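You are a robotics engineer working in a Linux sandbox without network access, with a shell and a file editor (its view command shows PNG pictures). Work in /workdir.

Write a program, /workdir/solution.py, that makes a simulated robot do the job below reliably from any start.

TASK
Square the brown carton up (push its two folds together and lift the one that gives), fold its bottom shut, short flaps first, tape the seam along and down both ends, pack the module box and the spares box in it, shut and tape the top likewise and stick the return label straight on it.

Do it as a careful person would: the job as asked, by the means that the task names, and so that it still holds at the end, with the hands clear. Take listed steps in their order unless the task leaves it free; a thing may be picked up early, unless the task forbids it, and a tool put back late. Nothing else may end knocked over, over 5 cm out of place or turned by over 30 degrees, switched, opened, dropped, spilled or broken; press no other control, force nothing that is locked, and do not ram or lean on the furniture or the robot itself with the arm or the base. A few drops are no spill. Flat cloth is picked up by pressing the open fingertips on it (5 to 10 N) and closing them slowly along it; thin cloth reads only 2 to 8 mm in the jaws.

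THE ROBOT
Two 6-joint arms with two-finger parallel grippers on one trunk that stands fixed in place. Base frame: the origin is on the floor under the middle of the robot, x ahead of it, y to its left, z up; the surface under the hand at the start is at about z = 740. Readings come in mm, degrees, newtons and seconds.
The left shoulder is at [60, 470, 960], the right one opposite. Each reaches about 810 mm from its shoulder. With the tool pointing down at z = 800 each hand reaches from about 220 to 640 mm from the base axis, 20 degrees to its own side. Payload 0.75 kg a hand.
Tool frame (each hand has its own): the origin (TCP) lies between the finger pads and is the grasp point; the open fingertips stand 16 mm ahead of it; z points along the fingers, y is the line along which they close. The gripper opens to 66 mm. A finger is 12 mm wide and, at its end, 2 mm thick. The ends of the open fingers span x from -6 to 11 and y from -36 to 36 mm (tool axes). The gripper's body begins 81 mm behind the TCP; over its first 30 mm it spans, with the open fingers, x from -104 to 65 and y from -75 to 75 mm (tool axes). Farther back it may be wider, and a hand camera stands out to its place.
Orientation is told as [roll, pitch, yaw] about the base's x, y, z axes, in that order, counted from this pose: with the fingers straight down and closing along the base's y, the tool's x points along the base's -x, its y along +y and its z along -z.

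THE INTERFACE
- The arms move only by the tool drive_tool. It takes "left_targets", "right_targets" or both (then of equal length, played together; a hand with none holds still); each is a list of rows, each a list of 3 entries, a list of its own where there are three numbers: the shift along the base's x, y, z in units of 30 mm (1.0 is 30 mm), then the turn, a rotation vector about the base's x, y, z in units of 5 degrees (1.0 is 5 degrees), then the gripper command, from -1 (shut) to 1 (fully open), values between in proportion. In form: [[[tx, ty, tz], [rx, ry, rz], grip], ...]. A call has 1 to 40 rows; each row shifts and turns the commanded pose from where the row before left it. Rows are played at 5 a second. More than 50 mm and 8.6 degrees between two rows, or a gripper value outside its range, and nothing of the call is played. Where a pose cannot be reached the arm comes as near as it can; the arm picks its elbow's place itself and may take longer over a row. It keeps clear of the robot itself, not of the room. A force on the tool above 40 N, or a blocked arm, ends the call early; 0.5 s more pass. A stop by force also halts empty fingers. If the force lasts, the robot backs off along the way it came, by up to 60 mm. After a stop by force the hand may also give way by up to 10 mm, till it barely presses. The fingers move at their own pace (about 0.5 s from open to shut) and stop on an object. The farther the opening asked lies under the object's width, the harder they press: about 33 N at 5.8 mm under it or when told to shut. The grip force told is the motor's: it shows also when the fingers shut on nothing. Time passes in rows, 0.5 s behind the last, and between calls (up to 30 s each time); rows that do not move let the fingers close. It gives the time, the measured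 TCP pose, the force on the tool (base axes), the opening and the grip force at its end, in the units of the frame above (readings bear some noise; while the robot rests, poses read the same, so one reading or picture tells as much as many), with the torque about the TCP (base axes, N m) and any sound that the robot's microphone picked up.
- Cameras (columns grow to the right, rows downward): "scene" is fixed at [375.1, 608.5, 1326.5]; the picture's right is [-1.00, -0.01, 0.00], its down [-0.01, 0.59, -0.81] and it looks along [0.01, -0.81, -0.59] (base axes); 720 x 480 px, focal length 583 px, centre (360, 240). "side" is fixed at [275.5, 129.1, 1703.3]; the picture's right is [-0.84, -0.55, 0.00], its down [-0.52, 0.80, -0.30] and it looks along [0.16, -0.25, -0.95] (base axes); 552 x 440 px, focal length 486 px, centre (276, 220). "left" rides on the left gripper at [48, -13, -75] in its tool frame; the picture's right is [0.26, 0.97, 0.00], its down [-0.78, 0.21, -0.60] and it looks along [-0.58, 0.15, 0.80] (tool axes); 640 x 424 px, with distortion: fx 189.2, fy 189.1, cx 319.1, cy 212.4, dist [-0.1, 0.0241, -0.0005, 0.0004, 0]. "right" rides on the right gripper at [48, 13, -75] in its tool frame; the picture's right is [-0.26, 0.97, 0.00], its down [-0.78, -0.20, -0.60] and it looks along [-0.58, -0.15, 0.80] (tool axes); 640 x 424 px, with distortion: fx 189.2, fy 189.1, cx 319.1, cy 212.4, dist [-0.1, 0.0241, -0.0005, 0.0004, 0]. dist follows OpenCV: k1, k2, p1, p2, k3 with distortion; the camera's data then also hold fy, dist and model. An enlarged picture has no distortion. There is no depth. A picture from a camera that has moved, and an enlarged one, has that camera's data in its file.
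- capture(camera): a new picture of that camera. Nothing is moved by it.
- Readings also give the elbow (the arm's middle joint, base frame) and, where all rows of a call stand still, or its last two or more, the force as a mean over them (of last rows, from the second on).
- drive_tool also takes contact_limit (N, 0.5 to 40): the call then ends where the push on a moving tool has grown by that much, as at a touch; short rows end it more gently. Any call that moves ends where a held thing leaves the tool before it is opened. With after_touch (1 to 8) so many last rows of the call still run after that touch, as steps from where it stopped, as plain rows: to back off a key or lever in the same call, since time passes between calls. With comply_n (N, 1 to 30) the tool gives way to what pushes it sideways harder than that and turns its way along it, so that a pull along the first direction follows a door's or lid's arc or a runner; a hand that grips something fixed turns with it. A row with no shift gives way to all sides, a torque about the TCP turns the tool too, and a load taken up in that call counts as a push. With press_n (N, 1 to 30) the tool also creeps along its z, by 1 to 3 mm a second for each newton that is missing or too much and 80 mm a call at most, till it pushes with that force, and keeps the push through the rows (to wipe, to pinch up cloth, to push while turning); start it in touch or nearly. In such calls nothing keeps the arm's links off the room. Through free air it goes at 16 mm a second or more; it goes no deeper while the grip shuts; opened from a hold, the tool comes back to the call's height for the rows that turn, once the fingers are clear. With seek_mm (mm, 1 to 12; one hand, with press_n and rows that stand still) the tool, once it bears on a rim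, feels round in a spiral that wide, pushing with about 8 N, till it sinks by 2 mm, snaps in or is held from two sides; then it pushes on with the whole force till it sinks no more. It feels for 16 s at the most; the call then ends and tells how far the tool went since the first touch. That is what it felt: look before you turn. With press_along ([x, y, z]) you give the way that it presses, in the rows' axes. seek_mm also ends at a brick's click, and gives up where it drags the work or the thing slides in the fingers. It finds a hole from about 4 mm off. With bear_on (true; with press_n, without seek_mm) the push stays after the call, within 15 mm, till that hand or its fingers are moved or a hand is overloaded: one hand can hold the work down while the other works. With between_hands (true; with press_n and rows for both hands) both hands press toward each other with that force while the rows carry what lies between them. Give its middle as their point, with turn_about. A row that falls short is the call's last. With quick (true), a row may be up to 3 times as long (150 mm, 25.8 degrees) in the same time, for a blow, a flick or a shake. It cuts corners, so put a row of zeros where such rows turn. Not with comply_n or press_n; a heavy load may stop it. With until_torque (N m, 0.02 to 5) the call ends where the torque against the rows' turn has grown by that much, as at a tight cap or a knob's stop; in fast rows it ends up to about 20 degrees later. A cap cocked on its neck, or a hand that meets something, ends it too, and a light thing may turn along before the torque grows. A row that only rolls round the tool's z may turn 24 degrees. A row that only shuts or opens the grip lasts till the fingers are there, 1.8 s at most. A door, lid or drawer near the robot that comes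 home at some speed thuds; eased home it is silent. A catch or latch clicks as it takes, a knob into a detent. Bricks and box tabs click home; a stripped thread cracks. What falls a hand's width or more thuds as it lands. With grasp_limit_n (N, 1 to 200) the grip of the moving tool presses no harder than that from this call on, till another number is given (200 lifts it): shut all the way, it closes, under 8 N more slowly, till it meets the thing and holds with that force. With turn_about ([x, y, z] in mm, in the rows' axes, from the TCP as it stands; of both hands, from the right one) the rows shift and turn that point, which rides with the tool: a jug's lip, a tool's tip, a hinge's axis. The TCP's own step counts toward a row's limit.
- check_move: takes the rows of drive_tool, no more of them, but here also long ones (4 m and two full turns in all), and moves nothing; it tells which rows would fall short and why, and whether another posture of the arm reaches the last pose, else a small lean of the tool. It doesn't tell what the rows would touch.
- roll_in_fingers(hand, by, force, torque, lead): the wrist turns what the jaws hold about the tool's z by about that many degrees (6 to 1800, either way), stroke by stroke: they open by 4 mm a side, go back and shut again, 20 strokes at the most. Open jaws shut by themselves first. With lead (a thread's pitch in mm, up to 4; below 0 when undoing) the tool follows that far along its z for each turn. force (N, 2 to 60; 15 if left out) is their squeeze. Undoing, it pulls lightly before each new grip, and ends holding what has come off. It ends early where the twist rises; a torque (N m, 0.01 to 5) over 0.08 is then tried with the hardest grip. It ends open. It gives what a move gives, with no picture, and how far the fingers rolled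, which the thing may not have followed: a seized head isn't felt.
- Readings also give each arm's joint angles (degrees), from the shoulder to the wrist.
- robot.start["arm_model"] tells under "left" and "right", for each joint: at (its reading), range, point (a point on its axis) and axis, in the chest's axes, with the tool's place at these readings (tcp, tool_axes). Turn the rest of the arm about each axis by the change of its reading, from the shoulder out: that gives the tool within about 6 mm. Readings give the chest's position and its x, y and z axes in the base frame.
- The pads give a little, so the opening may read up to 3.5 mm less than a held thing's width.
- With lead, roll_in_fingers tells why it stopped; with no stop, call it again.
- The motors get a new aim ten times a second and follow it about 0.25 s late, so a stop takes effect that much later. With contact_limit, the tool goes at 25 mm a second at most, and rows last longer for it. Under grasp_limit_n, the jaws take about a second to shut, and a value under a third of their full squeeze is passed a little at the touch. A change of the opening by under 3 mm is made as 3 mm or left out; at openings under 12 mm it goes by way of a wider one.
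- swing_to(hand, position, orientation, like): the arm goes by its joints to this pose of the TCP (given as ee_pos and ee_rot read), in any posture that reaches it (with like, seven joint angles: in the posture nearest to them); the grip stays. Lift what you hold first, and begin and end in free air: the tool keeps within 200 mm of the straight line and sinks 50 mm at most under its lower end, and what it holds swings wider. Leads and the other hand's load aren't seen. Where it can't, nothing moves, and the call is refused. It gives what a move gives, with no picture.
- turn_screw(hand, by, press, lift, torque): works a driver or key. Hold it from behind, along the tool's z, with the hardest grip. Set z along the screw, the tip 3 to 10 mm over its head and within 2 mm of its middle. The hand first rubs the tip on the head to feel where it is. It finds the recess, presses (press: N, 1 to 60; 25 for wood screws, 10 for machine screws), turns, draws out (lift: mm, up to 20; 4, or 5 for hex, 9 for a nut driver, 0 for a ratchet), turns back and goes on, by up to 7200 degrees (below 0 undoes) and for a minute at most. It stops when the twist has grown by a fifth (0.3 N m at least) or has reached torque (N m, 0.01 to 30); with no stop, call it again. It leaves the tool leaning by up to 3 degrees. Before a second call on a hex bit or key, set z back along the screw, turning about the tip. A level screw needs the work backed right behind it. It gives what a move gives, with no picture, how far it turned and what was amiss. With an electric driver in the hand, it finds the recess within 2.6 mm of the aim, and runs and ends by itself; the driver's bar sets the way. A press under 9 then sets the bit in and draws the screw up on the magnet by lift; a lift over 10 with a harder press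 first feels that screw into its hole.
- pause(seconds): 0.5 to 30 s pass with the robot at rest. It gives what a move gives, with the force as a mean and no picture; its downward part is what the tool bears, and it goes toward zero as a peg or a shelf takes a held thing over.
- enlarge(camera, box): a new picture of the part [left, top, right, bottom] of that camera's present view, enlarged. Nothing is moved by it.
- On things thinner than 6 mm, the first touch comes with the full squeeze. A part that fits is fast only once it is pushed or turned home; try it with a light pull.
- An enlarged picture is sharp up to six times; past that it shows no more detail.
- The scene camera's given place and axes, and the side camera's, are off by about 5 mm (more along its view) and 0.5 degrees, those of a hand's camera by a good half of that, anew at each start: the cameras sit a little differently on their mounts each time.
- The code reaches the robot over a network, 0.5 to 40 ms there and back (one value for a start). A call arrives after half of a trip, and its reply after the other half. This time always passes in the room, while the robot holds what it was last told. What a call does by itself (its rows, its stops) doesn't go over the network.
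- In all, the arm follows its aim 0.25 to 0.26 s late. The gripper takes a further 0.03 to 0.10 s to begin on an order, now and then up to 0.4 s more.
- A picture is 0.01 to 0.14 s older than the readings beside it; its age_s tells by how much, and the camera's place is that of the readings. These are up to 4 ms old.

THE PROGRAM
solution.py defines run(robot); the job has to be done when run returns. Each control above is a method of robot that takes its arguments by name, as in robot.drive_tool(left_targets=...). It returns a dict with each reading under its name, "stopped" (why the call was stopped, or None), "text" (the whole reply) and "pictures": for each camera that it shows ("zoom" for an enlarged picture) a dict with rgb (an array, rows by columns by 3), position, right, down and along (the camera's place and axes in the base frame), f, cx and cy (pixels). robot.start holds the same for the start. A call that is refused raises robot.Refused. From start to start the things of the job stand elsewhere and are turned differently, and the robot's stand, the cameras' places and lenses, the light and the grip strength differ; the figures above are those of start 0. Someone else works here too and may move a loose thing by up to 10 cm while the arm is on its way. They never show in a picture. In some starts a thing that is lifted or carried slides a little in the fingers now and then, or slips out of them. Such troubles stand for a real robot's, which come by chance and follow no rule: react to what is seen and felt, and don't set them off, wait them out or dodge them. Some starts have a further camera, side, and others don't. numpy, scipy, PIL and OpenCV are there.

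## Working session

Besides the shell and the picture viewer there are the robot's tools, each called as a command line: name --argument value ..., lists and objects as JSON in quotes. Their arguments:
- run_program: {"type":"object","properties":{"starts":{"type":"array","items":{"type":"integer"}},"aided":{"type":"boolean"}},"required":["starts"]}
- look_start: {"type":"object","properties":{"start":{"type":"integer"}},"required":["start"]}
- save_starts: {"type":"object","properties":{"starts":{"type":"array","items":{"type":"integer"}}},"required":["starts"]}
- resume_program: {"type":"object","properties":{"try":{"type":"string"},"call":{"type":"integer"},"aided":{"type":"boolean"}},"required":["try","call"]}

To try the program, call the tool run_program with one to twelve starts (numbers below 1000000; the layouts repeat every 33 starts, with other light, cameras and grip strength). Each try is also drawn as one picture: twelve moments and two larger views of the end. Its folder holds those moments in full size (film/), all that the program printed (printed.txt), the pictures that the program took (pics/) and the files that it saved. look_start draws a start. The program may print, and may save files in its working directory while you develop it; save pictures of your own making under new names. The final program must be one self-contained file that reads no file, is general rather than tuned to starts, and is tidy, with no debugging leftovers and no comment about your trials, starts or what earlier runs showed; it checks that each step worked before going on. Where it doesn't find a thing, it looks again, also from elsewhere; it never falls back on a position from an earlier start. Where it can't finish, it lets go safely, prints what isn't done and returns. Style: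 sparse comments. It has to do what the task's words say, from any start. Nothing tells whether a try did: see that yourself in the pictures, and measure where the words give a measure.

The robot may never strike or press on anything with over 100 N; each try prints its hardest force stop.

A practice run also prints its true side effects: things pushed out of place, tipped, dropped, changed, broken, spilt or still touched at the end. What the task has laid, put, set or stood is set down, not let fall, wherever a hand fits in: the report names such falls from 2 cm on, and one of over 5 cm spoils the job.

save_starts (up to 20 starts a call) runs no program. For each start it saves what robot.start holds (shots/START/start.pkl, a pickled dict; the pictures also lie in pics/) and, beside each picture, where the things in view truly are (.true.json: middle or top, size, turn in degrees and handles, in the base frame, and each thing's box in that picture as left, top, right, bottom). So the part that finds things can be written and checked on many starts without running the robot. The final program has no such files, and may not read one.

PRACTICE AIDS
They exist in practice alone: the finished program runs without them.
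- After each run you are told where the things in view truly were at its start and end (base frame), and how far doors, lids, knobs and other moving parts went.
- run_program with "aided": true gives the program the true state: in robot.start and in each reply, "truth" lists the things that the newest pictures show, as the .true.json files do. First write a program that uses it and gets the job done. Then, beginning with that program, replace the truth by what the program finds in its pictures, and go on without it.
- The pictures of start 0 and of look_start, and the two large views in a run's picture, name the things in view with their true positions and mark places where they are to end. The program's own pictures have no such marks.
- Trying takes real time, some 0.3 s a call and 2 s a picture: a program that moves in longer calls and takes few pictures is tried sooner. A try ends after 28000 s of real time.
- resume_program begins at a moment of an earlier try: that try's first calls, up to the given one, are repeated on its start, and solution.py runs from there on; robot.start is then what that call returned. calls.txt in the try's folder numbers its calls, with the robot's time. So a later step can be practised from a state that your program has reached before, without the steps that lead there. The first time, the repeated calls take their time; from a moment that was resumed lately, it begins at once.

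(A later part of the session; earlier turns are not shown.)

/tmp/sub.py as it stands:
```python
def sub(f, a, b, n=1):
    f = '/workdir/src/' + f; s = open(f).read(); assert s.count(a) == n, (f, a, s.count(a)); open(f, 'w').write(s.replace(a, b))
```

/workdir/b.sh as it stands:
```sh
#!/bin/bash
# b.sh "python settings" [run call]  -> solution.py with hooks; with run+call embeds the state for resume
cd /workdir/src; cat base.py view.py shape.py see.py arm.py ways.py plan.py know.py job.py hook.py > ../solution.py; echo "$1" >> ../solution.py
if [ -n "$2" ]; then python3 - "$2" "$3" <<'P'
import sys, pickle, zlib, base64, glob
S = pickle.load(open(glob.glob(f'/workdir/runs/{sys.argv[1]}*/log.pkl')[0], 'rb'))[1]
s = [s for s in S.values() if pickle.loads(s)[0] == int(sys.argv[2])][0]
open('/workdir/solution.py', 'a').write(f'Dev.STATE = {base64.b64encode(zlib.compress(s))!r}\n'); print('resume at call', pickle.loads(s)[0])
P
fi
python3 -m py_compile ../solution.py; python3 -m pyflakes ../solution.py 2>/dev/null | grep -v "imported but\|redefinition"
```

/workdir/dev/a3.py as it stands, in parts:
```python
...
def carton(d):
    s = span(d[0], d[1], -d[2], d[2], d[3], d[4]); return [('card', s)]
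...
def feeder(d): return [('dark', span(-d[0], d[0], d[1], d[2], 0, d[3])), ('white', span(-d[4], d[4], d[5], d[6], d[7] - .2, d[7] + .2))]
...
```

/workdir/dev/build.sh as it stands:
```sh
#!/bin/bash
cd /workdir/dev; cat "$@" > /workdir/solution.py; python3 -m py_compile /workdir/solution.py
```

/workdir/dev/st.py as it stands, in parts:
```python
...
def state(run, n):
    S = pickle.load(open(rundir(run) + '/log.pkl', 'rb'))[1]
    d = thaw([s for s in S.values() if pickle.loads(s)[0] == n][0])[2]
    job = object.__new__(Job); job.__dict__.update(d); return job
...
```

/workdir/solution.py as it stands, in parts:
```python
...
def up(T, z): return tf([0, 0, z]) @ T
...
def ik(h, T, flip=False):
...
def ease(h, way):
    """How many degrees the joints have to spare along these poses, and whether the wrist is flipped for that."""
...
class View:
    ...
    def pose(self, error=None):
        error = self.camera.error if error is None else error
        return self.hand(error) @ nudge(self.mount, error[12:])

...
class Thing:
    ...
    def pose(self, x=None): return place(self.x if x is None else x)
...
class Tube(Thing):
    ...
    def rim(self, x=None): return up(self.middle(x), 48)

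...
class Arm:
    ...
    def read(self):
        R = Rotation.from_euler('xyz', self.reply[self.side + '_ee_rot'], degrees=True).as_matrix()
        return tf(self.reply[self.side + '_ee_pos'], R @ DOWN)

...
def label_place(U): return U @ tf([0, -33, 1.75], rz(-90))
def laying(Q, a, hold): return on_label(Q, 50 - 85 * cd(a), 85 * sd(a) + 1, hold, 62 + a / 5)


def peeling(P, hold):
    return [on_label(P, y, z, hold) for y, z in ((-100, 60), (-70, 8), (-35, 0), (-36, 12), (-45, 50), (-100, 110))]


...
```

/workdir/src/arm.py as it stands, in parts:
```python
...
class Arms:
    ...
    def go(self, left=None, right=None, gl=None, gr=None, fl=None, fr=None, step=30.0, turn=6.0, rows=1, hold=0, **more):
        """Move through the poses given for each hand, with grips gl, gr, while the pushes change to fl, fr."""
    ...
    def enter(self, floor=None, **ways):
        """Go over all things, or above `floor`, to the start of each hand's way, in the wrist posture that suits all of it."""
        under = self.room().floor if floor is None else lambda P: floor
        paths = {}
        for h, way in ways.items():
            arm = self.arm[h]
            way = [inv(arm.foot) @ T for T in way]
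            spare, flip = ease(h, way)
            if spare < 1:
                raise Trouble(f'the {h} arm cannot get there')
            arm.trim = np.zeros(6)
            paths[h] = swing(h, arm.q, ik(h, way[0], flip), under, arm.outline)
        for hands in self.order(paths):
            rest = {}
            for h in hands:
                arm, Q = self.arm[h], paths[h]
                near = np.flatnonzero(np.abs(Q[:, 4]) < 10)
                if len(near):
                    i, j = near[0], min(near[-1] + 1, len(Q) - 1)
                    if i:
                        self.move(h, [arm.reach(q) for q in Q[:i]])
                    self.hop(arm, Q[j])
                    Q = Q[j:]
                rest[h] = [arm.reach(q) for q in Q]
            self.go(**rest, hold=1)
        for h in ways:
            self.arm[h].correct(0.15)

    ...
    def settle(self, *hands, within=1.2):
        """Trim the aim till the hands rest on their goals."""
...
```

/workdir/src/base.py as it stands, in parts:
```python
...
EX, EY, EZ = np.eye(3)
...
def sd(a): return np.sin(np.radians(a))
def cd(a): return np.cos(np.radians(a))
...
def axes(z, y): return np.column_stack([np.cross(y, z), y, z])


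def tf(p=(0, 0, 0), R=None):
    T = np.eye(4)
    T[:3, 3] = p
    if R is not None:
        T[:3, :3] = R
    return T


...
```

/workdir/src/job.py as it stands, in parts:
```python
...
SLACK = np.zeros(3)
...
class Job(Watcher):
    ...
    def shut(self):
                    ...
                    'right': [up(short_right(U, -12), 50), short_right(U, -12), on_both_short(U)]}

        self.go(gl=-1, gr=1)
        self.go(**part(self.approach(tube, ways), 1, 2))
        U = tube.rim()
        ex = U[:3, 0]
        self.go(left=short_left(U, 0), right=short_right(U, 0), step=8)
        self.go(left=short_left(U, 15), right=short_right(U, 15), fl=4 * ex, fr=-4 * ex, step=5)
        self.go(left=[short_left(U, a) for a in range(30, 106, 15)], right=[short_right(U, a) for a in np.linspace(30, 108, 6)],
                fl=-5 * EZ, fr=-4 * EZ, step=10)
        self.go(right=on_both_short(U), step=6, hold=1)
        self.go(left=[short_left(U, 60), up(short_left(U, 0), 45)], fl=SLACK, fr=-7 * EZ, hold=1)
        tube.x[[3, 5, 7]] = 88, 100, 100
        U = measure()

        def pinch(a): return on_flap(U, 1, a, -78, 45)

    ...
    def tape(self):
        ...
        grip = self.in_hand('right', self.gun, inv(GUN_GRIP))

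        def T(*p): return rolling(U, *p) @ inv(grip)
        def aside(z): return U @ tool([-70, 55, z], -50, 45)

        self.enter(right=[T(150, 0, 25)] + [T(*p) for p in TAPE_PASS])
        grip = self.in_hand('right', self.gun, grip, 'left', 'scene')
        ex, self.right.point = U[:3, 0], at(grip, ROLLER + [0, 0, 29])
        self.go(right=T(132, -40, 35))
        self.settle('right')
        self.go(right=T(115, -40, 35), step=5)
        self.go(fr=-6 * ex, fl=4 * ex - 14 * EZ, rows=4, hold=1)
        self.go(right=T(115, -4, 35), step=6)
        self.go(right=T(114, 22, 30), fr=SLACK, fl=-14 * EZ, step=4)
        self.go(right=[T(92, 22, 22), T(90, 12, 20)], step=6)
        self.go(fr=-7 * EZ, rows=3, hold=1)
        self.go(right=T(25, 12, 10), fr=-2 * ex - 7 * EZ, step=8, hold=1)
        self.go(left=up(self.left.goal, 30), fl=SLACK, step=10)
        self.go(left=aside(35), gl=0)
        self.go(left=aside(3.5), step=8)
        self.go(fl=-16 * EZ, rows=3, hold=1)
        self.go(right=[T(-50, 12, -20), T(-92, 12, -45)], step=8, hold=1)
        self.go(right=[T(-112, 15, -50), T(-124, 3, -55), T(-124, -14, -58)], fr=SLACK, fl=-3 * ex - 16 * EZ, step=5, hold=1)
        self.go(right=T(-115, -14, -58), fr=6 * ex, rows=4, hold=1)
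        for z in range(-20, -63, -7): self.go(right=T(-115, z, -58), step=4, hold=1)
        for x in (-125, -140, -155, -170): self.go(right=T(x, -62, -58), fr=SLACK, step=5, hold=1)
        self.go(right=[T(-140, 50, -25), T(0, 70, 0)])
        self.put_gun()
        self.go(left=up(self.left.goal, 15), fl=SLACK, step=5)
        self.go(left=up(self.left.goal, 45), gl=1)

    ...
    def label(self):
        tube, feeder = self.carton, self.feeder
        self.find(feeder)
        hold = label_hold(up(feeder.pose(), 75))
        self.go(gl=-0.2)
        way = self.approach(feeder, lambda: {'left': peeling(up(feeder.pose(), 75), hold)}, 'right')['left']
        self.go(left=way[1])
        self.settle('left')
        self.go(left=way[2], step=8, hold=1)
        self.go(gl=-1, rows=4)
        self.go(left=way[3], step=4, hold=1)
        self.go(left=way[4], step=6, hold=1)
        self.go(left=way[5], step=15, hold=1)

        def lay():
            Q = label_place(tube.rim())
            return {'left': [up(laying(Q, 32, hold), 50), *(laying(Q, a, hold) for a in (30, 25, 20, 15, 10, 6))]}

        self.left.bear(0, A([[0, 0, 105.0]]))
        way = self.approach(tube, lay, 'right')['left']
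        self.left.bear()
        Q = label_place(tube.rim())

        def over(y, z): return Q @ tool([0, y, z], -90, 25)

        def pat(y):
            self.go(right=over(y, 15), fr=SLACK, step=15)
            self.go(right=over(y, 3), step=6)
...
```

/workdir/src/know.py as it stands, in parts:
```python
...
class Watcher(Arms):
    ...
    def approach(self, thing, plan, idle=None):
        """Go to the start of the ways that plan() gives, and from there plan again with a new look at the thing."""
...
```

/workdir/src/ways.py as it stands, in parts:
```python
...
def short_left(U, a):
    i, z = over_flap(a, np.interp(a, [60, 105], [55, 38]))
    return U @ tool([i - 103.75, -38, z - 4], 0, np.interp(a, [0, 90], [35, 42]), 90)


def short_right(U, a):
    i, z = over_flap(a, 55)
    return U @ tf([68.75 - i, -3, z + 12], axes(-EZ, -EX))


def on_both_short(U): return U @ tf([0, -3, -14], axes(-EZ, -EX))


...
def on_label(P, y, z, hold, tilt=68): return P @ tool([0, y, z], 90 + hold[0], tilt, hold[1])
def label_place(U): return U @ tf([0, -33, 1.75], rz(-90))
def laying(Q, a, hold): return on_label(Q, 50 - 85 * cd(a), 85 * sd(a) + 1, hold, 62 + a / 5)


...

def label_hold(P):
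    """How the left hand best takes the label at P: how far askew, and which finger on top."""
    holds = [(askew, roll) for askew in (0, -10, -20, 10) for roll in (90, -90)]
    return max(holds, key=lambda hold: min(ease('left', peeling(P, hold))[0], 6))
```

```bash
cd /workdir/src; cat view.py see.py; cat ../dev/st.py; cat ../L; cat build.sh
```

```text
# ---------------------------------------------------------------- pictures

HUES = {'card': (0.23, 0.33), 'bench': (-0.25, 0.13), 'green': (-0.62, 0.40), 'tape': (0.42, 0.78),
        'pink': (0.42, -0.06), 'blue': (-0.45, -0.36), 'pale': (-0.17, -0.15), 'grey': (0.0, 0.02)}
COLOURS = [*HUES, 'dark', 'white']


def colours(*names): return A([c in names for c in COLOURS], np.float32)


def chroma(rgb):
    x = np.log(rgb + 4.0)
    return x[..., :2] - x[..., 1:]


def sample(image, uv):
    uv = uv.astype(np.float32)
    parts = [cv2.remap(image[..., i:i + 4], uv, None, cv2.INTER_LINEAR) for i in range(0, image.shape[2], 4)]
    return np.dstack(parts)


class Camera:
    """`error` holds what is amiss in the joints that carry the camera, in the arm's foot and in the mount."""

    def __init__(self, name):
        self.name, self.error, self.gain = name, np.zeros(18), np.ones(3, np.float32)
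        self.sigma = A([1, 0.7, 1, 3, 2.5, 4, 4, 2.5, 2.5, 0.25, 0.25, 0, 2, 2, 4, 0.3, 0.3, 0.3] if name in HANDS else
                       [0] * 12 + [3, 3, 7, 0.4, 0.4, 0.4])

    def balance(self, pictures):
        """Set the colours and the brightness by the bench."""
        rgb = np.concatenate([cv2.blur(p, (5, 5))[::4, ::4].reshape(-1, 3) for p in pictures]).astype(np.float32)
        rgb = rgb[rgb[:, 1] > 45]
        hue = HUES['bench']
        for reach in (0.2, 0.15, 0.1, 0.07):
            near = norm(chroma(rgb) - hue) < reach
            if near.sum() < 200:
                return
            hue = np.median(chroma(rgb[near]), axis=0)
        red, blue = np.exp((HUES['bench'] - hue) * [1, -1])
        self.gain = A([red, 1, blue], np.float32) * 115 / np.median(rgb[near, 1]).astype(np.float32)


class View:
    """A picture, and where it was taken from."""

    def __init__(self, picture, camera, q=None, read=np.eye(4)):
        self.camera, self.q, self.rgb, self.sorted = camera, q, picture['rgb'], None
        self.f, self.c = A([picture['f'], picture.get('fy', picture['f'])]), A([picture['cx'], picture['cy']])
        self.dist = A(picture.get('dist', np.zeros(5)), float)
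        R = Rotation.from_matrix(np.column_stack([picture[k] for k in ('right', 'down', 'along')])).as_matrix()
        self.mount = inv(read) @ tf(picture['position'], R)

    def hand(self, error=None):
        error = self.camera.error if error is None else error
        return np.eye(4) if self.q is None else foot(self.camera.name, error) @ fk(self.camera.name, self.q + error[:6])

    def pose(self, error=None):
        error = self.camera.error if error is None else error
        return self.hand(error) @ nudge(self.mount, error[12:])

    def project(self, X, T=None):
        T = self.pose() if T is None else T
        d = (np.asarray(X, float) - T[:3, 3]) @ T[:3, :3]
        x = d[..., :2] / np.maximum(d[..., 2:], 1e-3)
        k1, k2, p1, p2, k3 = self.dist
        r2, a, b = np.minimum((x**2).sum(-1, keepdims=True), 9.0), x[..., :1], x[..., 1:]
        skew = np.concatenate([2 * p1 * a * b + p2 * (r2 + 2 * a * a), p1 * (r2 + 2 * b * b) + 2 * p2 * a * b], -1)
        return (x * (1 + r2 * (k1 + r2 * (k2 + r2 * k3))) + skew * (r2 < 9)) * self.f + self.c

    def image(self):
        """For each pixel, its share in each of COLOURS, and then its red, green and blue."""
        if self.sorted is None:
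            rgb = cv2.GaussianBlur(self.rgb * self.camera.gain, (0, 0), 0.6)
            top, hue = rgb.max(-1, keepdims=True), chroma(rgb)
            fade = np.clip(top / (top + 12) / 0.89, 0.3, 1)
            d = np.dstack([((hue - fade * A(c, np.float32))**2).sum(-1) for c in HUES.values()])
            p = np.exp((d.min(-1, keepdims=True) - d) / 0.01)
            black = np.clip((46 - top) / 12, 0, 1)
            p = (1 - black) * p / p.sum(-1, keepdims=True) + black * np.eye(len(HUES))[-1]
            dark, white = np.clip((85 - top) / 20, 0, 1), np.clip((top - 120) / 25, 0, 1)
            pale, grey = p[..., -2:-1], p[..., -1:]
            self.sorted = np.dstack([p[..., :-2], pale * (1 - dark), grey * (1 - dark - white), (pale + grey) * dark,
                                     grey * white, rgb]).astype(np.float32)
        return self.sorted

    def shows(self, X):
        """The colours seen at a grid of points."""
        return sample(self.image()[..., :-3], np.clip(self.project(X), -9, 9999))

# ---------------------------------------------------------------- finding things

CELL = 5.0
GRID = np.dstack(np.meshgrid(np.arange(100, 801, CELL), np.arange(-800, 701, CELL), indexing='ij'))


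def level(z): return np.dstack([GRID, np.full(GRID.shape[:2], z)])


def cells(image, P):
    """The values of a map of the bench at these points."""
    i = np.clip(np.rint((P[..., :2] - GRID[0, 0]) / CELL), 0, A(GRID.shape[:2]) - 1).astype(int)
    return image[i[..., 0], i[..., 1]]


def spot(views, thing, near=None, within=150):
    """Match a thing's stencil with what the views show from above; returns its place and the share that matched."""
    shown = sum(v.shows(level(BENCH + thing.level)) for v in views)
    known = np.max([TINTED, colours('white')] + [c for c, _ in thing.stencil], axis=0)
    plan = shown / np.maximum(shown @ known, 0.7 + 0.1 * len(views))[..., None]
    maps = [(plan @ c).astype(np.float32) for c, _ in thing.stencil]
    likely = cv2.blur(maps[0], (21, 21))[::2, ::2] * (1 if near is None else norm(GRID[::2, ::2] - near[:2]) < within)
    P = GRID[::2, ::2][likely >= max(0.3 * likely.max(), 0.01)]
    best = A([0.0, 0, 0]), 0.0
    for yaw in np.arange(-180, thing.period - 180, 7.5) if len(P) else ():
        shares = [cells(m, P[:, None] + points @ rz(yaw)[:2, :2].T).mean(1) for m, (_, points) in zip(maps, thing.stencil)]
        share = np.prod(shares, axis=0)**(1 / len(maps))
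        if share.max() > best[1]:
            best = A([*P[share.argmax()], yaw]), share.max()
    return best


def first_hit(faces, eye, rays):
    """The nearest face that each ray meets (-1 for none), and how far along the ray."""
    n = np.cross(faces[:, 2] - faces[:, 0], faces[:, 3] - faces[:, 1])
    slope = rays @ n.T
    t = ((faces[:, 0] - eye) * n).sum(1) / np.where(np.abs(slope) < 1e-9, 1e-9, slope)
    hit = t > 0
    for i in range(4):
        m = np.cross(n, faces[:, (i + 1) % 4] - faces[:, i])
        hit &= ((eye - faces[:, i]) * m).sum(1) + t * (rays @ m.T) >= 0
    t = np.where(hit, t, np.inf)
    return np.where(hit.any(1), t.argmin(1), -1), t.min(1)


def on_edges(faces, edge, s):
    a, b = faces.reshape(-1, 3)[edge], np.roll(faces, -1, 1).reshape(-1, 3)[edge]
    return a + s[:, None] * (b - a)


def outline(view, T, faces, kinds):
    """Points where a face borders on another surface: edge, place along it, pixel and outward normal."""
    eye, side = T[:3, 3], (np.roll(faces, -1, 1) - faces).reshape(-1, 3)
    count = np.minimum(norm(side) * view.f[0] / np.maximum(norm(faces.reshape(-1, 3) + side / 2 - eye), 60) / 6 + 0.7, 30).astype(int)
    edge = np.repeat(np.arange(len(side)), count)
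    s = (np.arange(len(edge)) - np.repeat(np.cumsum(count) - count, count) + 0.5) / np.repeat(count, count)
    X = on_edges(faces, edge, s)
    uv = view.project(X, T)
    keep = ((X - eye) @ T[:3, 2] > 0.45 * norm(X - eye)) & (uv > 5).all(1) & (uv < A(view.rgb.shape[1::-1]) - 6).all(1)
    edge, s, X, uv = edge[keep], s[keep], X[keep], uv[keep]
    out = np.cross(side[edge], X - eye)
    out *= (0.02 / np.maximum(norm(out), 1e-9) * np.sign(((X - faces.mean(1)[edge // 4]) * out).sum(1)))[:, None]
    inner, outer = (first_hit(faces, eye, X - eye + k * out)[0] for k in (-1, 1))
    keep = (inner == edge // 4) & ((outer < 0) | (kinds[outer] != kinds[inner])) & INSIDE[kinds[inner]].any(1)
    along = view.project(X + 0.01 * side[edge], T) - uv
    normal = along[:, ::-1] * [1, -1] / np.maximum(norm(along), 1e-9)[:, None]
    normal *= np.sign(((view.project(X + out, T) - uv) * normal).sum(1))[:, None]
    return edge[keep], s[keep], uv[keep], normal[keep]


def find_edges(view, uv, normal, kinds, reach, w=3):
    """How far along each normal the edge lies in the picture, how clear it is, and whether the place is in plain view."""
    t = np.arange(-reach - w, reach + w + 1.0)
    P, side = uv[:, None] + t[:, None] * normal[:, None], normal[:, None, ::-1] * [1, -1]
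    line = sum(sample(view.image(), P + k * side) for k in (-1, 0, 1)) / 3
    own, other = (np.einsum('ijk,ik->ij', line[..., :-3], m[kinds]) for m in (INSIDE, OUTSIDE))
    n = len(t) - 2 * w
    score = sum(own[:, k:k + n] for k in range(w)) * sum(other[:, w + 1 + k:w + 1 + k + n] for k in range(w)) / w**2
    t, step = t[w:-w], norm(line[:, w + 1:w + 1 + n, -3:] - line[:, w - 1:w - 1 + n, -3:])**2
    best = (score * np.exp(-0.2 * (t / reach)**2)).argmax(1)
    step *= np.abs(np.arange(n) - best[:, None]) <= 2
    return (step * t).sum(1) / np.maximum(step.sum(1), 1e-6), score[np.arange(len(uv)), best], (own + other).mean(1) > 0.7


def jacobian(f, x):
    r = f(x)
    return r, np.column_stack([(f(x + 0.01 * e) - r) / 0.01 for e in np.eye(len(x))])


def fit(views, things, cameras=(), reaches=(16, 10, 6, 4, 3), others=()):
    """Move the things, and correct the cameras, till the outlines lie on the edges in the pictures."""
    x = np.concatenate([t.x for t in things] + [c.error for c in cameras])
    prior = np.concatenate([t.x for t in things] + [0 * c.error for c in cameras])
    sigma = np.concatenate([t.sigma for t in [*things, *cameras]])
    cuts, free = np.cumsum([len(t.sigma) for t in [*things, *cameras]])[:-1], sigma > 0
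    kinds = np.concatenate([t.kinds for t in [*things, *others]])
    owner = np.concatenate([[i] * len(t.kinds) for i, t in enumerate([*things, *others])])

    def scene(values):
        x[free] = values
        parts = np.split(x, cuts)
        errors = dict(zip(cameras, parts[len(things):]))
        return (np.concatenate([t.faces(p) for t, p in zip(things, parts)] + [t.faces(t.x) for t in others]),
                [v.pose(errors.get(v.camera)) for v in views])

    def misses(values):
        faces, poses = scene(values)
        return np.concatenate([((v.project(on_edges(faces, edge, s), T) - uv) * normal).sum(1)
                               for v, T, (edge, s, uv, normal, _) in zip(views, poses, found)])

    now = x[free]
    for reach in reaches:
        faces, poses = scene(now)
        found, absent = [], []
        for v, T in zip(views, poses):
            edge, s, uv, normal = outline(v, T, faces, kinds)
            off, score, plain = find_edges(v, uv, normal, kinds[edge // 4], reach) if len(uv) else (s, s, s > 0)
            absent += list(owner[edge // 4][plain & (score <= 0.25)])
            keep = (score > 0.25) & (owner[edge // 4] < len(things))
            found.append([a[keep] for a in (edge, s, uv + off[:, None] * normal, normal, score)])
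        score = np.concatenate([f[4] for f in found])
        r, J = jacobian(misses, now)
        step = 0 * now
        for c in np.geomspace(reach, max(0.8, reach / 6), 8):
            weight = score / (1 + ((r + J @ step) / c)**2)**2 / max(1.5, reach / 3)**2
            H = (J.T * weight) @ J + np.diag(sigma[free]**-2.0)
            step = -np.linalg.solve(H, (J.T * weight) @ r + (now - prior[free]) / sigma[free]**2)
        now = now + step
    x[free] = now
    doubt = np.zeros(len(x))
    doubt[free] = np.sqrt(np.diag(np.linalg.inv(H)))
    good = owner[np.concatenate([f[0] for f in found]) // 4][np.abs(r + J @ step) < 2]
    fit.r = r + J @ step; fit.found = found; fit.H = H
    for i, (thing, part, spread) in enumerate(zip(things, np.split(x, cuts), np.split(doubt, cuts))):
        thing.x, thing.doubt, thing.support = part, spread, int((good == i).sum())
        thing.match = thing.support / (thing.support + absent.count(i) + 5)
    for camera, part in zip(cameras, np.split(x, cuts)[len(things):]):
        camera.error = part


def align(views, things):
    """A first correction of the cameras, from where each picture by itself shows the things."""
    cameras = list(dict.fromkeys(v.camera for v in views))
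    seen = []
    for v in views:
        for i, thing in enumerate(things):
            x, share = spot([v], thing)
            if share > 0.72:
                X = at(place(x), [*thing.stencil[0][1].mean(0), thing.level])
                seen.append((v, i, v.project(X), X))
    start = A([np.median([X for _, k, _, X in seen if k == i] or [np.zeros(3)], axis=0) for i in range(len(things))])
    sigma = np.concatenate([np.tile([60, 60, 1], len(things))] + [c.sigma + 1e-6 for c in cameras])

    def misses(u):
        x = u * sigma
        errors, places = dict(zip(cameras, x[start.size:].reshape(len(cameras), -1))), start + x[:start.size].reshape(-1, 3)
        return np.concatenate([(v.project(places[i], v.pose(errors[v.camera])) - uv) * 150 / v.f for v, i, uv, _ in seen])

    if len(seen) < 8:
        return
    u = np.zeros(len(sigma))
    for c in (30, 20, 10, 6, 4, 4):
        r, J = jacobian(misses, u)
        weight = np.repeat(1 / (1 + (norm(r.reshape(-1, 2)) / c)**2)**2, 2) / 4
        u -= np.linalg.solve((J.T * weight) @ J + np.eye(len(u)), (J.T * weight) @ r + u)
    align.seen, align.r = seen, norm(r.reshape(-1, 2))
    for camera, error in zip(cameras, (u * sigma)[start.size:].reshape(len(cameras), -1)):
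        camera.error = error


def heights(views, things):
    """The bench's front edge, and how high whatever else may stand: space is free where bench shows through it."""
    Z = A([1, 15, 30, 45, 65, 90, 120, 160, 210, 280.0])
    free = np.zeros((len(Z), *GRID.shape[:2]), bool)
    for v in views:
        clear, T = (v.image()[..., :-3] @ colours('bench') > 0.7).astype(np.uint8), v.pose()
        for face in np.concatenate([t.faces(t.x) for t in things]):
            if ((face - T[:3, 3]) @ T[:3, 2] > 0.4 * norm(face - T[:3, 3])).all():
                rim = v.project(rims(face[None], 20), T).round().astype(np.int32)
                cv2.polylines(cv2.fillPoly(clear, [rim], 1), [rim], True, 1, 9)
        clear = cv2.erode(clear, np.ones((5, 5))).astype(np.float32)[..., None]
        for i, z in enumerate(Z):
            free[i] |= sample(clear, np.clip(v.project(level(BENCH + z), T), -9, 9999))[..., 0] > 0.9
    free[-1] = True
    x, y = GRID[:, 0, 0], GRID[0, :, 1]
    bench = cv2.morphologyEx(free[0].astype(np.uint8), cv2.MORPH_OPEN, np.ones((7, 7)))
    front = np.median(x[bench[:, np.abs(y + 100) < 300].argmax(0)])
    right = y[bench[np.abs(x - front - 150) < 100].argmax(1)].max()
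    return front, (Z[free.argmax(0)] - 1) * (GRID > [front + 20, right + 30]).all(-1)


class Room:
    """How far points keep from what stands on the bench, up to 30 mm."""

    def __init__(self, unknown, things):
        relief = np.where(unknown > 0, unknown + BENCH, 0).astype(np.float32)
        for face in (face for t in things for face in t.faces(t.x)):
            cover = np.zeros_like(relief)
            cv2.fillConvexPoly(cover, ((face[:, :2] - GRID[0, 0]) / CELL * 16).astype(np.int32)[:, ::-1].copy(), face[:, 2].max(), shift=4)
            relief = np.maximum(relief, cover)
        self.reliefs = np.dstack([cv2.dilate(relief, cv2.getStructuringElement(cv2.MORPH_ELLIPSE, (n, n))) for n in range(1, 13, 2)])
        self.wide = cv2.dilate(relief, cv2.getStructuringElement(cv2.MORPH_ELLIPSE, (17, 17))).clip(
            np.where(GRID[..., 0] < TRUNK[0] + 10, TRUNK[1] - 10, BENCH + 35))

    def floor(self, P): return cells(self.wide, P) + 20

    def __call__(self, P):
        return np.maximum(P[..., 2:] - cells(self.reliefs, P), CELL * np.arange(6)).min(-1).clip(0, 30)
import glob, time, sys, json
from PIL import Image
for f in 'base view shape see arm ways plan know job hook'.split(): exec(open(f'/workdir/src/{f}.py').read())
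np.set_printoptions(suppress=True, linewidth=220, precision=1)
def rundir(run): return glob.glob(f'/workdir/runs/{run}*')[0]
def state(run, n):
    S = pickle.load(open(rundir(run) + '/log.pkl', 'rb'))[1]
    d = thaw([s for s in S.values() if pickle.loads(s)[0] == n][0])[2]
    job = object.__new__(Job); job.__dict__.update(d); return job
def sees(run): return thaw(open(rundir(run) + '/log.pkl', 'rb').read())[0]
def pics(run):
    shots = pickle.load(open(rundir(run) + '/log.pkl', 'rb'))[2]
    files = sorted(glob.glob(rundir(run) + '/pics/*.png'), key=lambda f: int(f.split('/')[-1].split('_')[0]))[-len(shots):]
    assert all(f.endswith(c + '.png') for f, (_, c) in zip(files, shots))
    return {n: f for f, (n, _) in zip(files, shots)}
def rgb(f): return A(Image.open(f).convert('RGB'))
def lit(run, views):
    P = pics(run)
    for v in views: v.rgb = rgb(P[v.n])
    return views
def sheet(ims, cols, out='/tmp/o.png'):
    h, w = max(i.shape[0] for i in ims), max(i.shape[1] for i in ims); W = np.zeros((h * -(-len(ims) // cols), w * cols, 3), np.uint8)
    for k, i in enumerate(ims): W[k // cols * h:k // cols * h + i.shape[0], k % cols * w:k % cols * w + i.shape[1]] = i
    Image.fromarray(W).save(out)
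#!/bin/bash
# L run from [to]
awk -v a=${2:-0} -v b=${3:-9999} '{n=substr($1,2)+0; if (n>=a && n<=b) print}' runs/$1*/log.txt | grep -v "tour:" | sed -e 's/ 0d / /g; s/-0\b/0/g; s/ w0.0//g; s/w66.0/o/g; s/w65.[0-9]/o/g; s/(the readings are.*//' | cut -c1-${W:-200}
#!/bin/bash
cd /workdir/src; cat "$@" > /workdir/solution.py; python3 -m py_compile /workdir/solution.py
```

```bash
cd /workdir; ls runs | tail -8; W=170 ./L 092 | head -60; cat runs/092*/printed.txt | head
```

```text
086_start28
086_start3
087_start3
088_start28
089_start28
090_start28
091_start28
092_start28
[420] STEP 8 shutting and taping its top
[420] MARK tape
[421] take_g:1502 r [289 -263 991] e[1 -1 2] 1d F[5 5 2] w49.5
[422] take_g:1503 r [414 -352 883] e[-69 231 72] 80d F[-7 2 2] w49.5
[423] take_g:1503 r [483 -582 810] e[0 1 -1] 1d F[-6 3 3] w49.5
[426] SEE tape gun [513 -560 6] m0.85 n175 err [-1 1 0] z769 t0
[427] take_g:1503 r [484 -580 809] e[1 0 -2] 1d F[-4 1 1] w49.5
[428] take_g:1504 r [482 -580 783] e[0 0 1] F[-6 2 3] w49.5
[429] take_g:1506 r [482 -580 754] e[0 1 0] 1d F[-5 3 5] w49.5
[430] take_g:1507 r [482 -580 754] e[0 1 0] 1d F[-4 2 5] w22.0
[431] take_g:1512 r [486 -578 811] e[3 2 0] 1d F[9 -3 -12] w21.8
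[432] HELD tape gun [1.7 -1.2 0.2] [0.2 -7.4 0.1] err centre [0 2 0] handle [0 2 0]
[433] tape:1534 r [559 -373 977] e[-4 -19 -7] 38d F[-10 2 -5] w21.8
[434] tape:1534 r [563 -354 985] e[0 0 1] F[1 0 -1] w21.8
[437] HELD tape gun [0.6 0.1 0.9] [0.2 0.5 0.4] err centre [3 0 1] handle [3 2 1]
[438] tape:1537 r [567 -358 925] e[1 0 1] F[-14 2 -3] w21.8
[438]  roller [131.8 0.2 -38.5]
[439] tape:1538 r [567 -358 926] e[1 1 2] F[7 0 -5] w21.8
[440] tape:1538 r [566 -358 921] e[-1 0 -4] F[16 -1 -7] w21.8
[441] tape:1538 r [566 -358 922] e[-1 0 -2] F[4 0 -9] w21.8
[442] tape:1539 r [554 -347 922] e[-1 -1 -2] F[17 -2 -8] w21.8
[442]  roller [115.1 -2.8 -42 ]
[443] tape:1540 l [349 -130 845] e[6 7 0] 1d F[-6 12 21] o | r [551 -344 924] e[-4 2 0] 1d F[13 -4 -6] w22.0 heard: rip
[443]  roller [109.5 -2.6 -39.2]
[444] tape:1541 r [551 -342 958] e[-5 4 -2] 1d F[5 -4 -11] w22.0 heard: rip
[444]  roller [108 -2.7 -4.8]
[445] tape:1542 l [349 -130 845] e[6 7 0] 1d F[-2 6 21] o | r [547 -337 995] e[0 0 -2] F[16 -2 -4] w22.0
[445]  roller [114.1 0.4 20.6]
[446] tape:1543 r [515 -303 1006] e[1 -2 1] 1d F[14 0 -2] w22.0
[446]  roller [92.5 0.9 12.6]
[447] tape:1544 r [514 -305 1003] e[1 -5 -2] 1d F[12 1 2] w22.0 heard: rip
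[447]  roller [95.8 -1.6 9.1]
[448] tape:1545 r [447 -233 1014] e[-3 0 -4] 1d F[11 3 2] w22.0 heard: rip, rip
[448]  roller [21.4 -4.9 8.8]
[449] tape:1546 l [343 -134 870] e[0 3 -5] 1d F[3 -7 -6] o
[449]  roller [21 -4.9 8.8]
[450] tape:1547 l [376 -87 875] e[3 2 1] 1d F[-9 9 1] w33.0
[450]  roller [20.9 -5 8.8]
[451] tape:1548 l [375 -87 846] e[2 2 3] 1d F[0 0 6] w33.0
[451]  roller [20.6 -5.3 9 ]
[452] tape:1549 l [374 -87 845] e[2 2 2] 1d F[2 -3 22] w32.5
[452]  roller [20.4 -5.5 9 ]
[453] tape:1550 r [246 -22 991] e[-13 5 -8] 3d F[0 -10 -5] w22.0 heard: rip, rip, rip, rip, rip
[453]  roller [-112 -5.1 -1.2]
[454] tape:1551 l [374 -87 845] e[1 2 2] 2d F[6 -6 22] w32.5 | r [218 18 950] e[1 -1 4] 1d F[3 -14 -3] w21.8
[454]  roller [-123 1.3 -10.6]
[455] tape:1552 r [225 9 949] e[2 -4 3] 1d F[-5 19 -7] w22.0 heard: rip
[455]  roller [-109.6 0.2 -9.4]
[456] tape:1553 r [225 8 947] e[2 -4 7] 1d F[-5 5 2] w22.0
[456]  roller [-108.8 0.4 -11.6]
[457] tape:1553 r [225 9 940] e[2 -4 7] 1d F[-4 4 1] w22.0 heard: rip
[457]  roller [-108.7 0.2 -18 ]
[458] tape:1553 r [225 8 932] e[2 -5 6] 1d F[-5 3 2] w22.0
[458]  roller [-108.5 0.2 -26.4]
[459] tape:1553 r [225 8 926] e[2 -4 7] 1d F[-6 6 2] w22.0
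[459]  roller [-108.4 0.2 -31.7]
[460] tape:1553 r [225 9 920] e[2 -4 8] 1d F[-5 6 2] w22.0 heard: rip
[460]  roller [-108.5 0.7 -38 ]
[461] tape:1553 r [225 9 913] e[2 -4 8] 1d F[-4 3 1] w22.0 heard: snap, rip
[461]  roller [-108.4 0.4 -45.1]
```

```bash
cd /workdir; W=190 ./L 090 420 520; ls runs/090*
```

```text
[420] SEE carton upright [378 -178 -47 90 91 90 94 90] m0.91 n202 err [-2 0 0 1 1 0 7 0] z790 up1.000
[420] MARK tape
[421] take_g:1502 r [289 -263 991] e[1 -1 1] 1d F[5 4 1] w49.5
[422] take_g:1503 r [414 -353 882] e[-69 230 71] 80d F[-7 1 1] w49.5
[423] take_g:1503 r [483 -581 809] e[0 2 -2] 1d F[-7 4 4] w49.5
[426] SEE tape gun [513 -560 6] m0.85 n177 err [-1 1 0] z769 t0
[427] take_g:1503 r [485 -580 810] e[1 -1 -1] 1d F[-2 -1 3] w49.5
[428] take_g:1504 r [482 -580 783] e[0 0 1] 1d F[-7 2 3] w49.5
[429] take_g:1506 r [481 -580 754] e[-1 0 0] 1d F[-6 2 5] w49.5
[430] take_g:1507 r [481 -580 754] e[-1 0 0] F[-6 2 6] w21.8
[431] take_g:1512 r [485 -580 811] e[2 0 0] F[8 -5 -13] w21.8
[432] HELD tape gun [2 -1.1 0.8] [0 -3.4 0.2] err centre [0 1 0] handle [0 3 1]
[433] tape:1534 r [564 -378 990] e[1 -24 5] 37d F[-11 2 -5] w21.8
[434] tape:1534 r [563 -355 987] e[0 0 2] F[0 0 0] w21.8
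[437] HELD tape gun [0.6 0.2 0.2] [0.3 -1.3 0 ] err centre [2 1 1] handle [3 2 1]
[438] tape:1537 r [568 -358 921] e[0 1 1] 1d F[-13 2 -2] w21.8
[439] tape:1538 r [569 -358 918] e[1 0 -2] F[13 -3 -6] w21.8
[440] tape:1538 r [567 -359 917] e[0 -1 -3] F[14 -1 -8] w21.8
[441] tape:1538 r [566 -358 918] e[-2 0 -2] F[5 0 -10] w21.8
[442] tape:1539 r [556 -345 920] e[0 1 1] F[16 -2 -8] w21.8
[443] tape:1540 l [349 -130 845] e[6 7 0] 1d F[-6 13 21] o | r [553 -343 922] e[-4 3 2] 1d F[14 -5 -8] w22.0 heard: rip
[444] tape:1541 r [552 -340 963] e[-4 6 1] 2d F[6 -3 -11] w22.0 heard: rip
[445] tape:1542 l [349 -130 845] e[6 7 0] 1d F[-2 8 20] o | r [543 -325 992] e[-8 15 1] 3d F[2 0 -10] w22.0 heard: rip
[446] tape:1543 r [508 -291 1007] e[-5 8 2] 1d F[14 0 -4] w22.0
[447] tape:1544 r [493 -278 1005] e[-5 4 -4] 1d F[13 1 -2] w22.0
[448] tape:1545 r [445 -227 1018] e[-6 5 -5] 2d F[10 3 -3] w22.0
[449] tape:1546 l [343 -134 870] e[0 3 -5] 1d F[1 -1 -7] o
[450] tape:1547 l [376 -87 876] e[3 2 1] 1d F[-8 10 1] w33.0
[451] tape:1548 l [374 -87 846] e[1 2 3] F[2 -1 5] w33.2
[452] tape:1549 l [374 -87 845] e[1 2 2] 1d F[2 -3 23] w32.8
[453] tape:1550 r [255 -27 1001] e[-10 4 -1] 2d F[1 -11 -3] w21.8 heard: snap, rip, rip, rip, rip
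[454] tape:1551 l [374 -87 845] e[1 2 2] 2d F[4 -5 22] w32.2 | r [215 20 947] e[-2 0 7] 1d F[2 -13 -2] w21.8
[455] tape:1552 r [223 11 947] e[0 -3 6] 1d F[-4 19 -6] w22.0 heard: rip
[456] tape:1553 r [224 10 911] e[1 -4 10] 2d F[-4 5 1] w22.0 heard: rip, snap, rip
[457] tape:1554 r [271 -41 958] e[-1 -1 10] 2d F[-4 15 -2] w22.2 heard: rip, snap
[458] tape:1555 l [374 -87 845] e[2 2 2] 1d F[4 -2 18] w33.5 | r [243 -11 947] e[-3 0 4] 1d F[0 -11 -4] w22.2
[459] tape:1556 r [414 -193 1089] e[0 -2 4] 1d F[-8 -6 -9] w22.0
[459] MARK put_gun
[460] put_gu:1516 r [512 -376 1036] e[28 204 225] 85d F[3 0 -10] w21.8
[461] put_gu:1516 r [483 -580 811] e[0 0 0] F[-3 0 -1] w21.8
[462] put_gu:1517 r [483 -578 783] e[1 2 1] F[-8 3 0] w21.8
[463] put_gu:1520 r [481 -579 754] e[-1 1 -1] F[-8 3 9] w22.0
[464] put_gu:1521 r [482 -579 754] e[0 1 -2] 1d F[-6 1 3] w49.8
[465] put_gu:1523 r [481 -580 808] e[-2 0 -3] 1d F[8 -3 -7] w49.8
[466] tape:1558 l [374 -87 852] e[1 2 -6] 1d F[2 -3 -6] w33.0
[467] tape:1559 l [374 -86 897] e[1 3 -6] F[1 -1 -7] o
[468] seal:1565 l [325 -66 990] e[0 0 0] 1d F[7 -15 0] o | r [340 -290 912] e[53 -27 -78] 85d F[0 1 -6] w49.8
[469] seal:1565 l [325 -66 991] e[0 0 1] 1d F[6 -10 0] o | r [287 -263 990] e[-1 -1 0] F[2 0 -6] w49.8
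[472] SEE carton upright [378 -177 -47 90 90 90 90 90] m0.98 n254 err [-2 0 0 1 0 0 0 0] z790 up1.000
[472] STEP 9 labelling it
[473] label:1663 l [369 197 994] e[0 1 0] F[7 -7 2] o
[474] label:1663 r [387 10 992] e[-4 -1 -2] 1d F[-7 -10 -3] w49.8
[477] SEE label feeder [445 106 -69] m0.97 n241 err [-1 1 -1] z815 t0
[478] label:1665 l [368 198 994] e[0 1 0] F[5 -5 1] w26.0
[479] label:1666 r [419 -5 993] e[-1 0 -1] F[-9 -9 -3] w49.8
[480] label:1666 l [350 188 878] e[-2 118 3] 97d F[-3 6 1] w26.0
[481] label:1666 l [350 70 874] e[-2 0 -1] 1d F[-2 10 2] w26.0
[484] SEE label feeder [445 107 -69] m0.96 n281 err [-1 2 -1] z815 t0
[485] label:1666 l [350 70 874] e[-2 0 -1] 1d F[1 -4 -1] w26.0
[486] label:1667 l [380 85 823] e[-1 4 0] 1d F[-2 9 4] w26.0
[487] label:1668 l [381 79 823] e[1 -2 0] F[-3 10 5] w26.0
[488] label:1668 l [380 80 822] e[0 -1 -1] F[2 -11 -6] w26.0
[489] label:1669 l [412 94 814] e[0 0 -1] F[-1 1 3] w26.0
[490] label:1670 l [414 94 818] e[1 0 3] 1d F[-3 1 10] w1.2
[491] label:1671 l [414 95 824] e[2 1 -3] F[3 -10 -8]
[492] label:1672 l [404 90 862] e[1 0 -3] F[3 -10 -7]
[493] label:1673 l [353 71 921] e[1 0 -4] F[0 -1 -6]
[494] label:1680 r [287 -263 991] e[-1 -1 1] F[6 5 3] w49.8
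[495] label:1680 l [201 -158 926] e[-9 46 34] 64d F[1 -4 -4]
[496] label:1680 l [211 -203 891] e[1 2 -1] F[-4 10 4]
[497] TROUBLE swing_to was refused: it found no way there; nothing moved label:1680 approach:1271 enter:834 hop:808 call:1750 call:749
[500] MARK let_go
calls.txt
film
film.png
log.pkl
log.txt
pics
printed.txt
solution.py
```

```bash
cd /workdir; sed -n 1271p runs/090*/solution.py; cat > /tmp/a.py <<'E'
exec(open('/workdir/dev/st.py').read())
j=state('090',472)
P=up(j.feeder.pose(),75); Q=label_place(j.carton.rim())
for hold in [(a,r) for a in (0,-10,-20,10,20) for r in (90,-90)]:
    pe=peeling(P,hold); la=[up(laying(Q, 32, hold), 50), *(laying(Q, a, hold) for a in (30, 25, 20, 15, 10, 6))]
    e1,e2=ease('left',pe),ease('left',la)
    q=lambda T,f: (lambda x: None if x is None else x.round())(ik('left',T,f))
    print(hold, np.round(e1), np.round(e2), q(pe[-1],e1[1]), q(la[0],e2[1]), q(la[-1],e2[1]))
E
python3 /tmp/a.py; cat dev/*.txt 2>/dev/null | head -5; ls dev shots | head -80 | tr '\n' ' '
```

```text
            self.enter(**ways)
(0, 90) [20.  0.] [20.  1.] [  77.   37.   84.  -67.   86. -148.] [ 74.  44.  69.  92. -25.   9.] [ 74.  50.  72.  85. -24.  18.]
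(0, -90) [20.  0.] [20.  0.] [ 77.  37.  84. -67.  86.  32.] [ 74.  44.  69. -88.  25.   9.] [ 74.  50.  72. -95.  24.  18.]
(-10, 90) [25.  0.] [14.  0.] [  78.   32.   95.  -72.   77. -146.] [  71.   42.   74. -104.   13. -161.] [  71.   48.   76. -117.   14. -145.]
(-10, -90) [25.  0.] [18.  0.] [ 78.  32.  95. -72.  77.  34.] [  71.   42.   74. -104.   13.   19.] [  71.   48.   76. -117.   14.   35.]
(-20, 90) [26.  0.] [1. 1.] [  77.   27.  104.  -80.   68. -144.] [67. 41. 75. -4. -4. 94.] [67. 47. 78.  1. -8. 89.]
(-20, -90) [26.  0.] [1. 1.] [ 77.  27. 104. -80.  68.  36.] [ 67.  41.  75.  -4.  -4. -86.] [ 67.  47.  78.   1.  -8. -91.]
(10, 90) [15.  0.] [16.  1.] [  77.   43.   73.  -62.   95. -149.] [ 77.  48.  61. 101. -38.   4.] [ 77.  54.  64.  98. -36.  11.]
(10, -90) [15.  0.] [16.  0.] [ 77.  43.  73. -62.  95.  31.] [ 77.  48.  61. -79.  38.   4.] [ 77.  54.  64. -82.  36.  11.]
(20, 90) [9. 0.] [11.  1.] [  75.   50.   59.  -59.  106. -151.] [ 80.  55.  48. 107. -51.  -1.] [ 80.  59.  53. 107. -48.   6.]
(20, -90) [9. 0.] [11.  0.] [ 75.  50.  59. -59. 106.  29.] [ 80.  55.  48. -73.  51.  -1.] [ 80.  59.  53. -73.  48.   6.]
dev: a1.py a2.py a3.py a4.py a5.py a6.py a7.py an.py an_cal.py an_cal2.py an_cal3.py an_col.py an_fl.py an_fr.py an_gun.py an_id.py an_id2.py an_id3.py an_k.py an_st.py an_st2.py body.py body2.py build.sh data.py dbg.py dry.py geo.py gun0.py job0.py job1.py job2.py job3.py job4.py lay.py lib0.py lib1.py off.py p1.py p2.py p3.py rect.py resume.py see.sh st.py state.py t_a.py t_b.py t_c.py t_cal.py t_f.py t_g.py t_g2.py t_h.py t_id.py t_k.py t_sq.py t_sq2.py t_sq3.py t_sq4.py t_sq5.py t_sq6.py t_x.py tl.sh vis0.py  shots: 0 1 10 11 12 13 14 15 16 17 18 19 
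```

```bash
cd /workdir; W=170 ./L 090 386 419 | grep -v "^\[[0-9]*\] shut:.*hop"; grep -n "self.go" runs/090*/solution.py | sed -n '/short_left(U, 0), right/p;/on_both_short(U), step/p' | cut -c1-80
```

```text
[386] SEE carton upright [378 -177 -47 89 -25 0 -24 3] m0.87 n236 err [-3 0 0 0 2 0 3 3] z790 up1.000
[387] shut:1459 l [269 -114 959] e[-2 1 1] F[-2 13 -1] | r [437 -243 936] e[1 -2 -2] F[-1 -1 2] o
[388] shut:1459 l [269 -115 888] e[-1 0 0] F[0 -1 5] | r [438 -242 889] e[2 -1 1] F[2 2 4] o
[389] shut:1462 l [281 -125 891] e[1 0 1] F[-4 15 0] | r [430 -233 890] e[1 -1 -1] F[12 7 -2] o
[390] shut:1463 l [291 -137 893] e[1 -1 4] 1d F[-6 17 2] | r [420 -222 889] e[1 0 -1] F[15 6 -2] o
[391] shut:1464 l [311 -153 829] e[3 2 0] 1d F[4 -9 3] | r [390 -190 822] e[1 1 0] F[2 2 7] o
[392] shut:1466 r [392 -189 818] e[13 -10 9] 2d F[3 -3 22] o
[393] shut:1467 l [280 -125 931] e[-1 0 -5] 1d F[2 -10 -4] | r [392 -189 818] e[13 -10 9] 2d F[-2 -7 24] o
[396] SEE carton upright [379 -178 -47 88 -25 102 -21 100] m0.90 n172 err [-2 0 0 -1 3 -8 6 17] z790 up1.000
[397] shut:1474 l [363 -26 924] e[-16 -13 -3] 6d F[8 -11 -4]
[398] shut:1474 l [378 -13 924] e[-1 0 -3] F[8 -9 -3]
[399] shut:1475 l [379 -12 924] e[-1 1 -4] 1d F[5 -6 -5] w36.0
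[400] shut:1476 l [395 -56 880] e[0 2 0] F[-5 8 4] w36.0
[401] pinch:1594 l [395 -56 880] e[0 1 0] F[-6 8 3] w2.5
[402] shut:1478 l [356 -92 873] e[2 2 5] 3d F[-4 14 15] w3.5
[403] shut:1479 r [380 -180 919] e[1 -1 0] F[2 1 -6] o
[404] shut:1480 r [380 -180 922] e[1 0 2] F[1 0 -5]
[405] shut:1482 r [294 -276 932] e[2 -2 3] F[8 3 1]
[408] SEE carton upright [377 -177 -47 89 -26 83 49 80] m0.90 n151 err [-3 0 0 0 1 -4 0 -6] z790 up1.000
[409] shut:1485 r [293 -274 881] e[2 0 1] F[3 0 5]
[410] shut:1486 r [300 -267 889] e[1 -2 0] 1d F[-6 -4 -1]
[411] shut:1487 l [352 -97 867] e[-3 -2 -1] 1d F[-1 12 11] w2.5 | r [343 -229 897] e[4 0 0] 1d F[-9 -7 1]
[412] shut:1488 l [364 -85 881] e[-2 0 1] F[4 -16 -3] w2.5 | r [366 -207 842] e[2 0 -1] F[6 4 14]
[413] shut:1490 l [364 -85 881] e[-2 0 1] F[1 -1 0] o
[414] shut:1491 l [360 -121 899] e[1 1 2] F[-6 13 2] o
[415] shut:1492 l [349 -130 846] e[6 7 1] 2d F[2 -3 23] o
[416] shut:1493 r [367 -207 941] e[3 -1 -2] F[0 0 -6]
[417] shut:1495 r [289 -263 991] e[1 -1 1] F[6 4 3]
1462:        self.go(left=short_left(U, 0), right=short_right(U, 0), step=8)
1466:        self.go(right=on_both_short(U), step=6, hold=1)
```

```bash
cd /workdir/src; cat > /tmp/e.py <<'E'
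from sub import sub
sub('job.py', """        self.go(right=T(132, -40, 35))
        self.settle('right')
        self.go(right=T(115, -40, 35), step=5)
""", """        self.go(right=T(132, -37, 35))
        self.settle('right')
        self.go(right=T(115, -37, 35), step=5)
""")
sub('job.py', """        self.go(right=[T(-50, 12, -20), T(-92, 12, -45)], step=8, hold=1)
        self.go(right=[T(-112, 15, -50), T(-124, 3, -55), T(-124, -14, -58)], fr=SLACK, fl=-3 * ex - 16 * EZ, step=5, hold=1)
        self.go(right=T(-115, -14, -58), fr=6 * ex, rows=4, hold=1)
        for z in range(-20, -63, -7): self.go(right=T(-115, z, -58), step=4, hold=1)
        for x in (-125, -140, -155, -170): self.go(right=T(x, -62, -58), fr=SLACK, step=5, hold=1)
        self.go(right=[T(-140, 50, -25), T(0, 70, 0)])
""", """        self.go(right=[T(-50, 12, -20), T(-88, 12, -43)], step=8, hold=1)
        self.go(right=[T(-104, 12, -48), T(-113, 7, -52), T(-116, -6, -56)], fr=4 * ex, fl=-3 * ex - 16 * EZ, step=4, hold=1)
        self.go(fr=6 * ex, rows=2, hold=1)
        self.go(right=T(-115, -44, -58), step=5, hold=1)
        self.go(right=T(-140, -44, -58), fr=SLACK, step=8)
        self.go(right=[T(-140, 50, -25), T(0, 70, 0)])
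""")
sub('job.py', "short_left(U, a) for a in range(30, 106, 15)], right=[short_right(U, a) for a in np.linspace(30, 108, 6)]", "short_left(U, a) for a in range(30, 106, 15)], right=[short_right(U, a) for a in range(30, 106, 15)]")
sub('ways.py', "tf([0, -3, -14], axes(-EZ, -EX))", "tf([0, -3, -4], axes(-EZ, -EX))")
sub('arm.py', "                if len(near):\n", "                if Q[0, 4] * Q[-1, 4] < 0 or np.abs(Q[:, 4]).min() < 4:\n")
sub('arm.py', "                near = np.flatnonzero(np.abs(Q[:, 4]) < 10)\n", "")
sub('arm.py', "                    i, j = near[0], min(", "                    near = np.flatnonzero(np.abs(Q[:, 4]) < 10)\n                    i, j = near[0], min(")
sub('ways.py', """def laying(Q, a, hold): return on_label(Q, 50 - 85 * cd(a), 85 * sd(a) + 1, hold, 62 + a / 5)
""", "")
sub('ways.py', """def label_hold(P):
    \"\"\"How the left hand best takes the label at P: how far askew, and which finger on top.\"\"\"
    holds = [(askew, roll) for askew in (0, -10, -20, 10) for roll in (90, -90)]
    return max(holds, key=lambda hold: min(ease('left', peeling(P, hold))[0], 6))
""", """def laying(Q, hold):
    \"\"\"The label's far edge is set down first, and the label is lowered about it.\"\"\"
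    way = [on_label(Q, 50 - 85 * cd(a), 85 * sd(a) + 1, hold, 62 + a / 5) for a in (30, 25, 20, 15, 10, 6)]
    return [up(way[0], 52), *way]


def label_hold(P, Q):
    \"\"\"How the left hand best takes the label from P to Q: how far askew, and which finger on top.\"\"\"
    def score(hold):
        peel, lay = peeling(P, hold), laying(Q, hold)
        return min(ease('left', peel)[0], ease('left', lay)[0], 6) + (ease('left', peel + lay)[0] > 5)

    return max([(askew, roll) for askew in (0, -10, 10, -20, 20) for roll in (90, -90)], key=score)
""")
sub('job.py', "hold = label_hold(up(feeder.pose(), 75))", "hold = label_hold(up(feeder.pose(), 75), label_place(tube.rim()))")
sub('job.py', """
        def lay():
            Q = label_place(tube.rim())
            return {'left': [up(laying(Q, 32, hold), 50), *(laying(Q, a, hold) for a in (30, 25, 20, 15, 10, 6))]}

""", "")
sub('job.py', "self.approach(tube, lay, 'right')['left']", "self.approach(tube, lambda: {'left': laying(label_place(tube.rim()), hold)}, 'right')['left']")
E
PYTHONPATH=/tmp python3 /tmp/e.py; cd ..; ./b.sh "Dev.tries = 1" 090 380; grep -n "STEP\|MARK" runs/090*/log.txt
```

```text
resume at call 380
1:[243] STEP 5 spreading its flaps
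26:[275] STEP 6 packing the module box
67:[327] STEP 7 packing the spares box
109:[380] STEP 8 shutting and taping its top
110:[380] MARK shut
143:[420] MARK tape
179:[459] MARK put_gun
191:[472] STEP 9 labelling it
213:[500] MARK let_go
```

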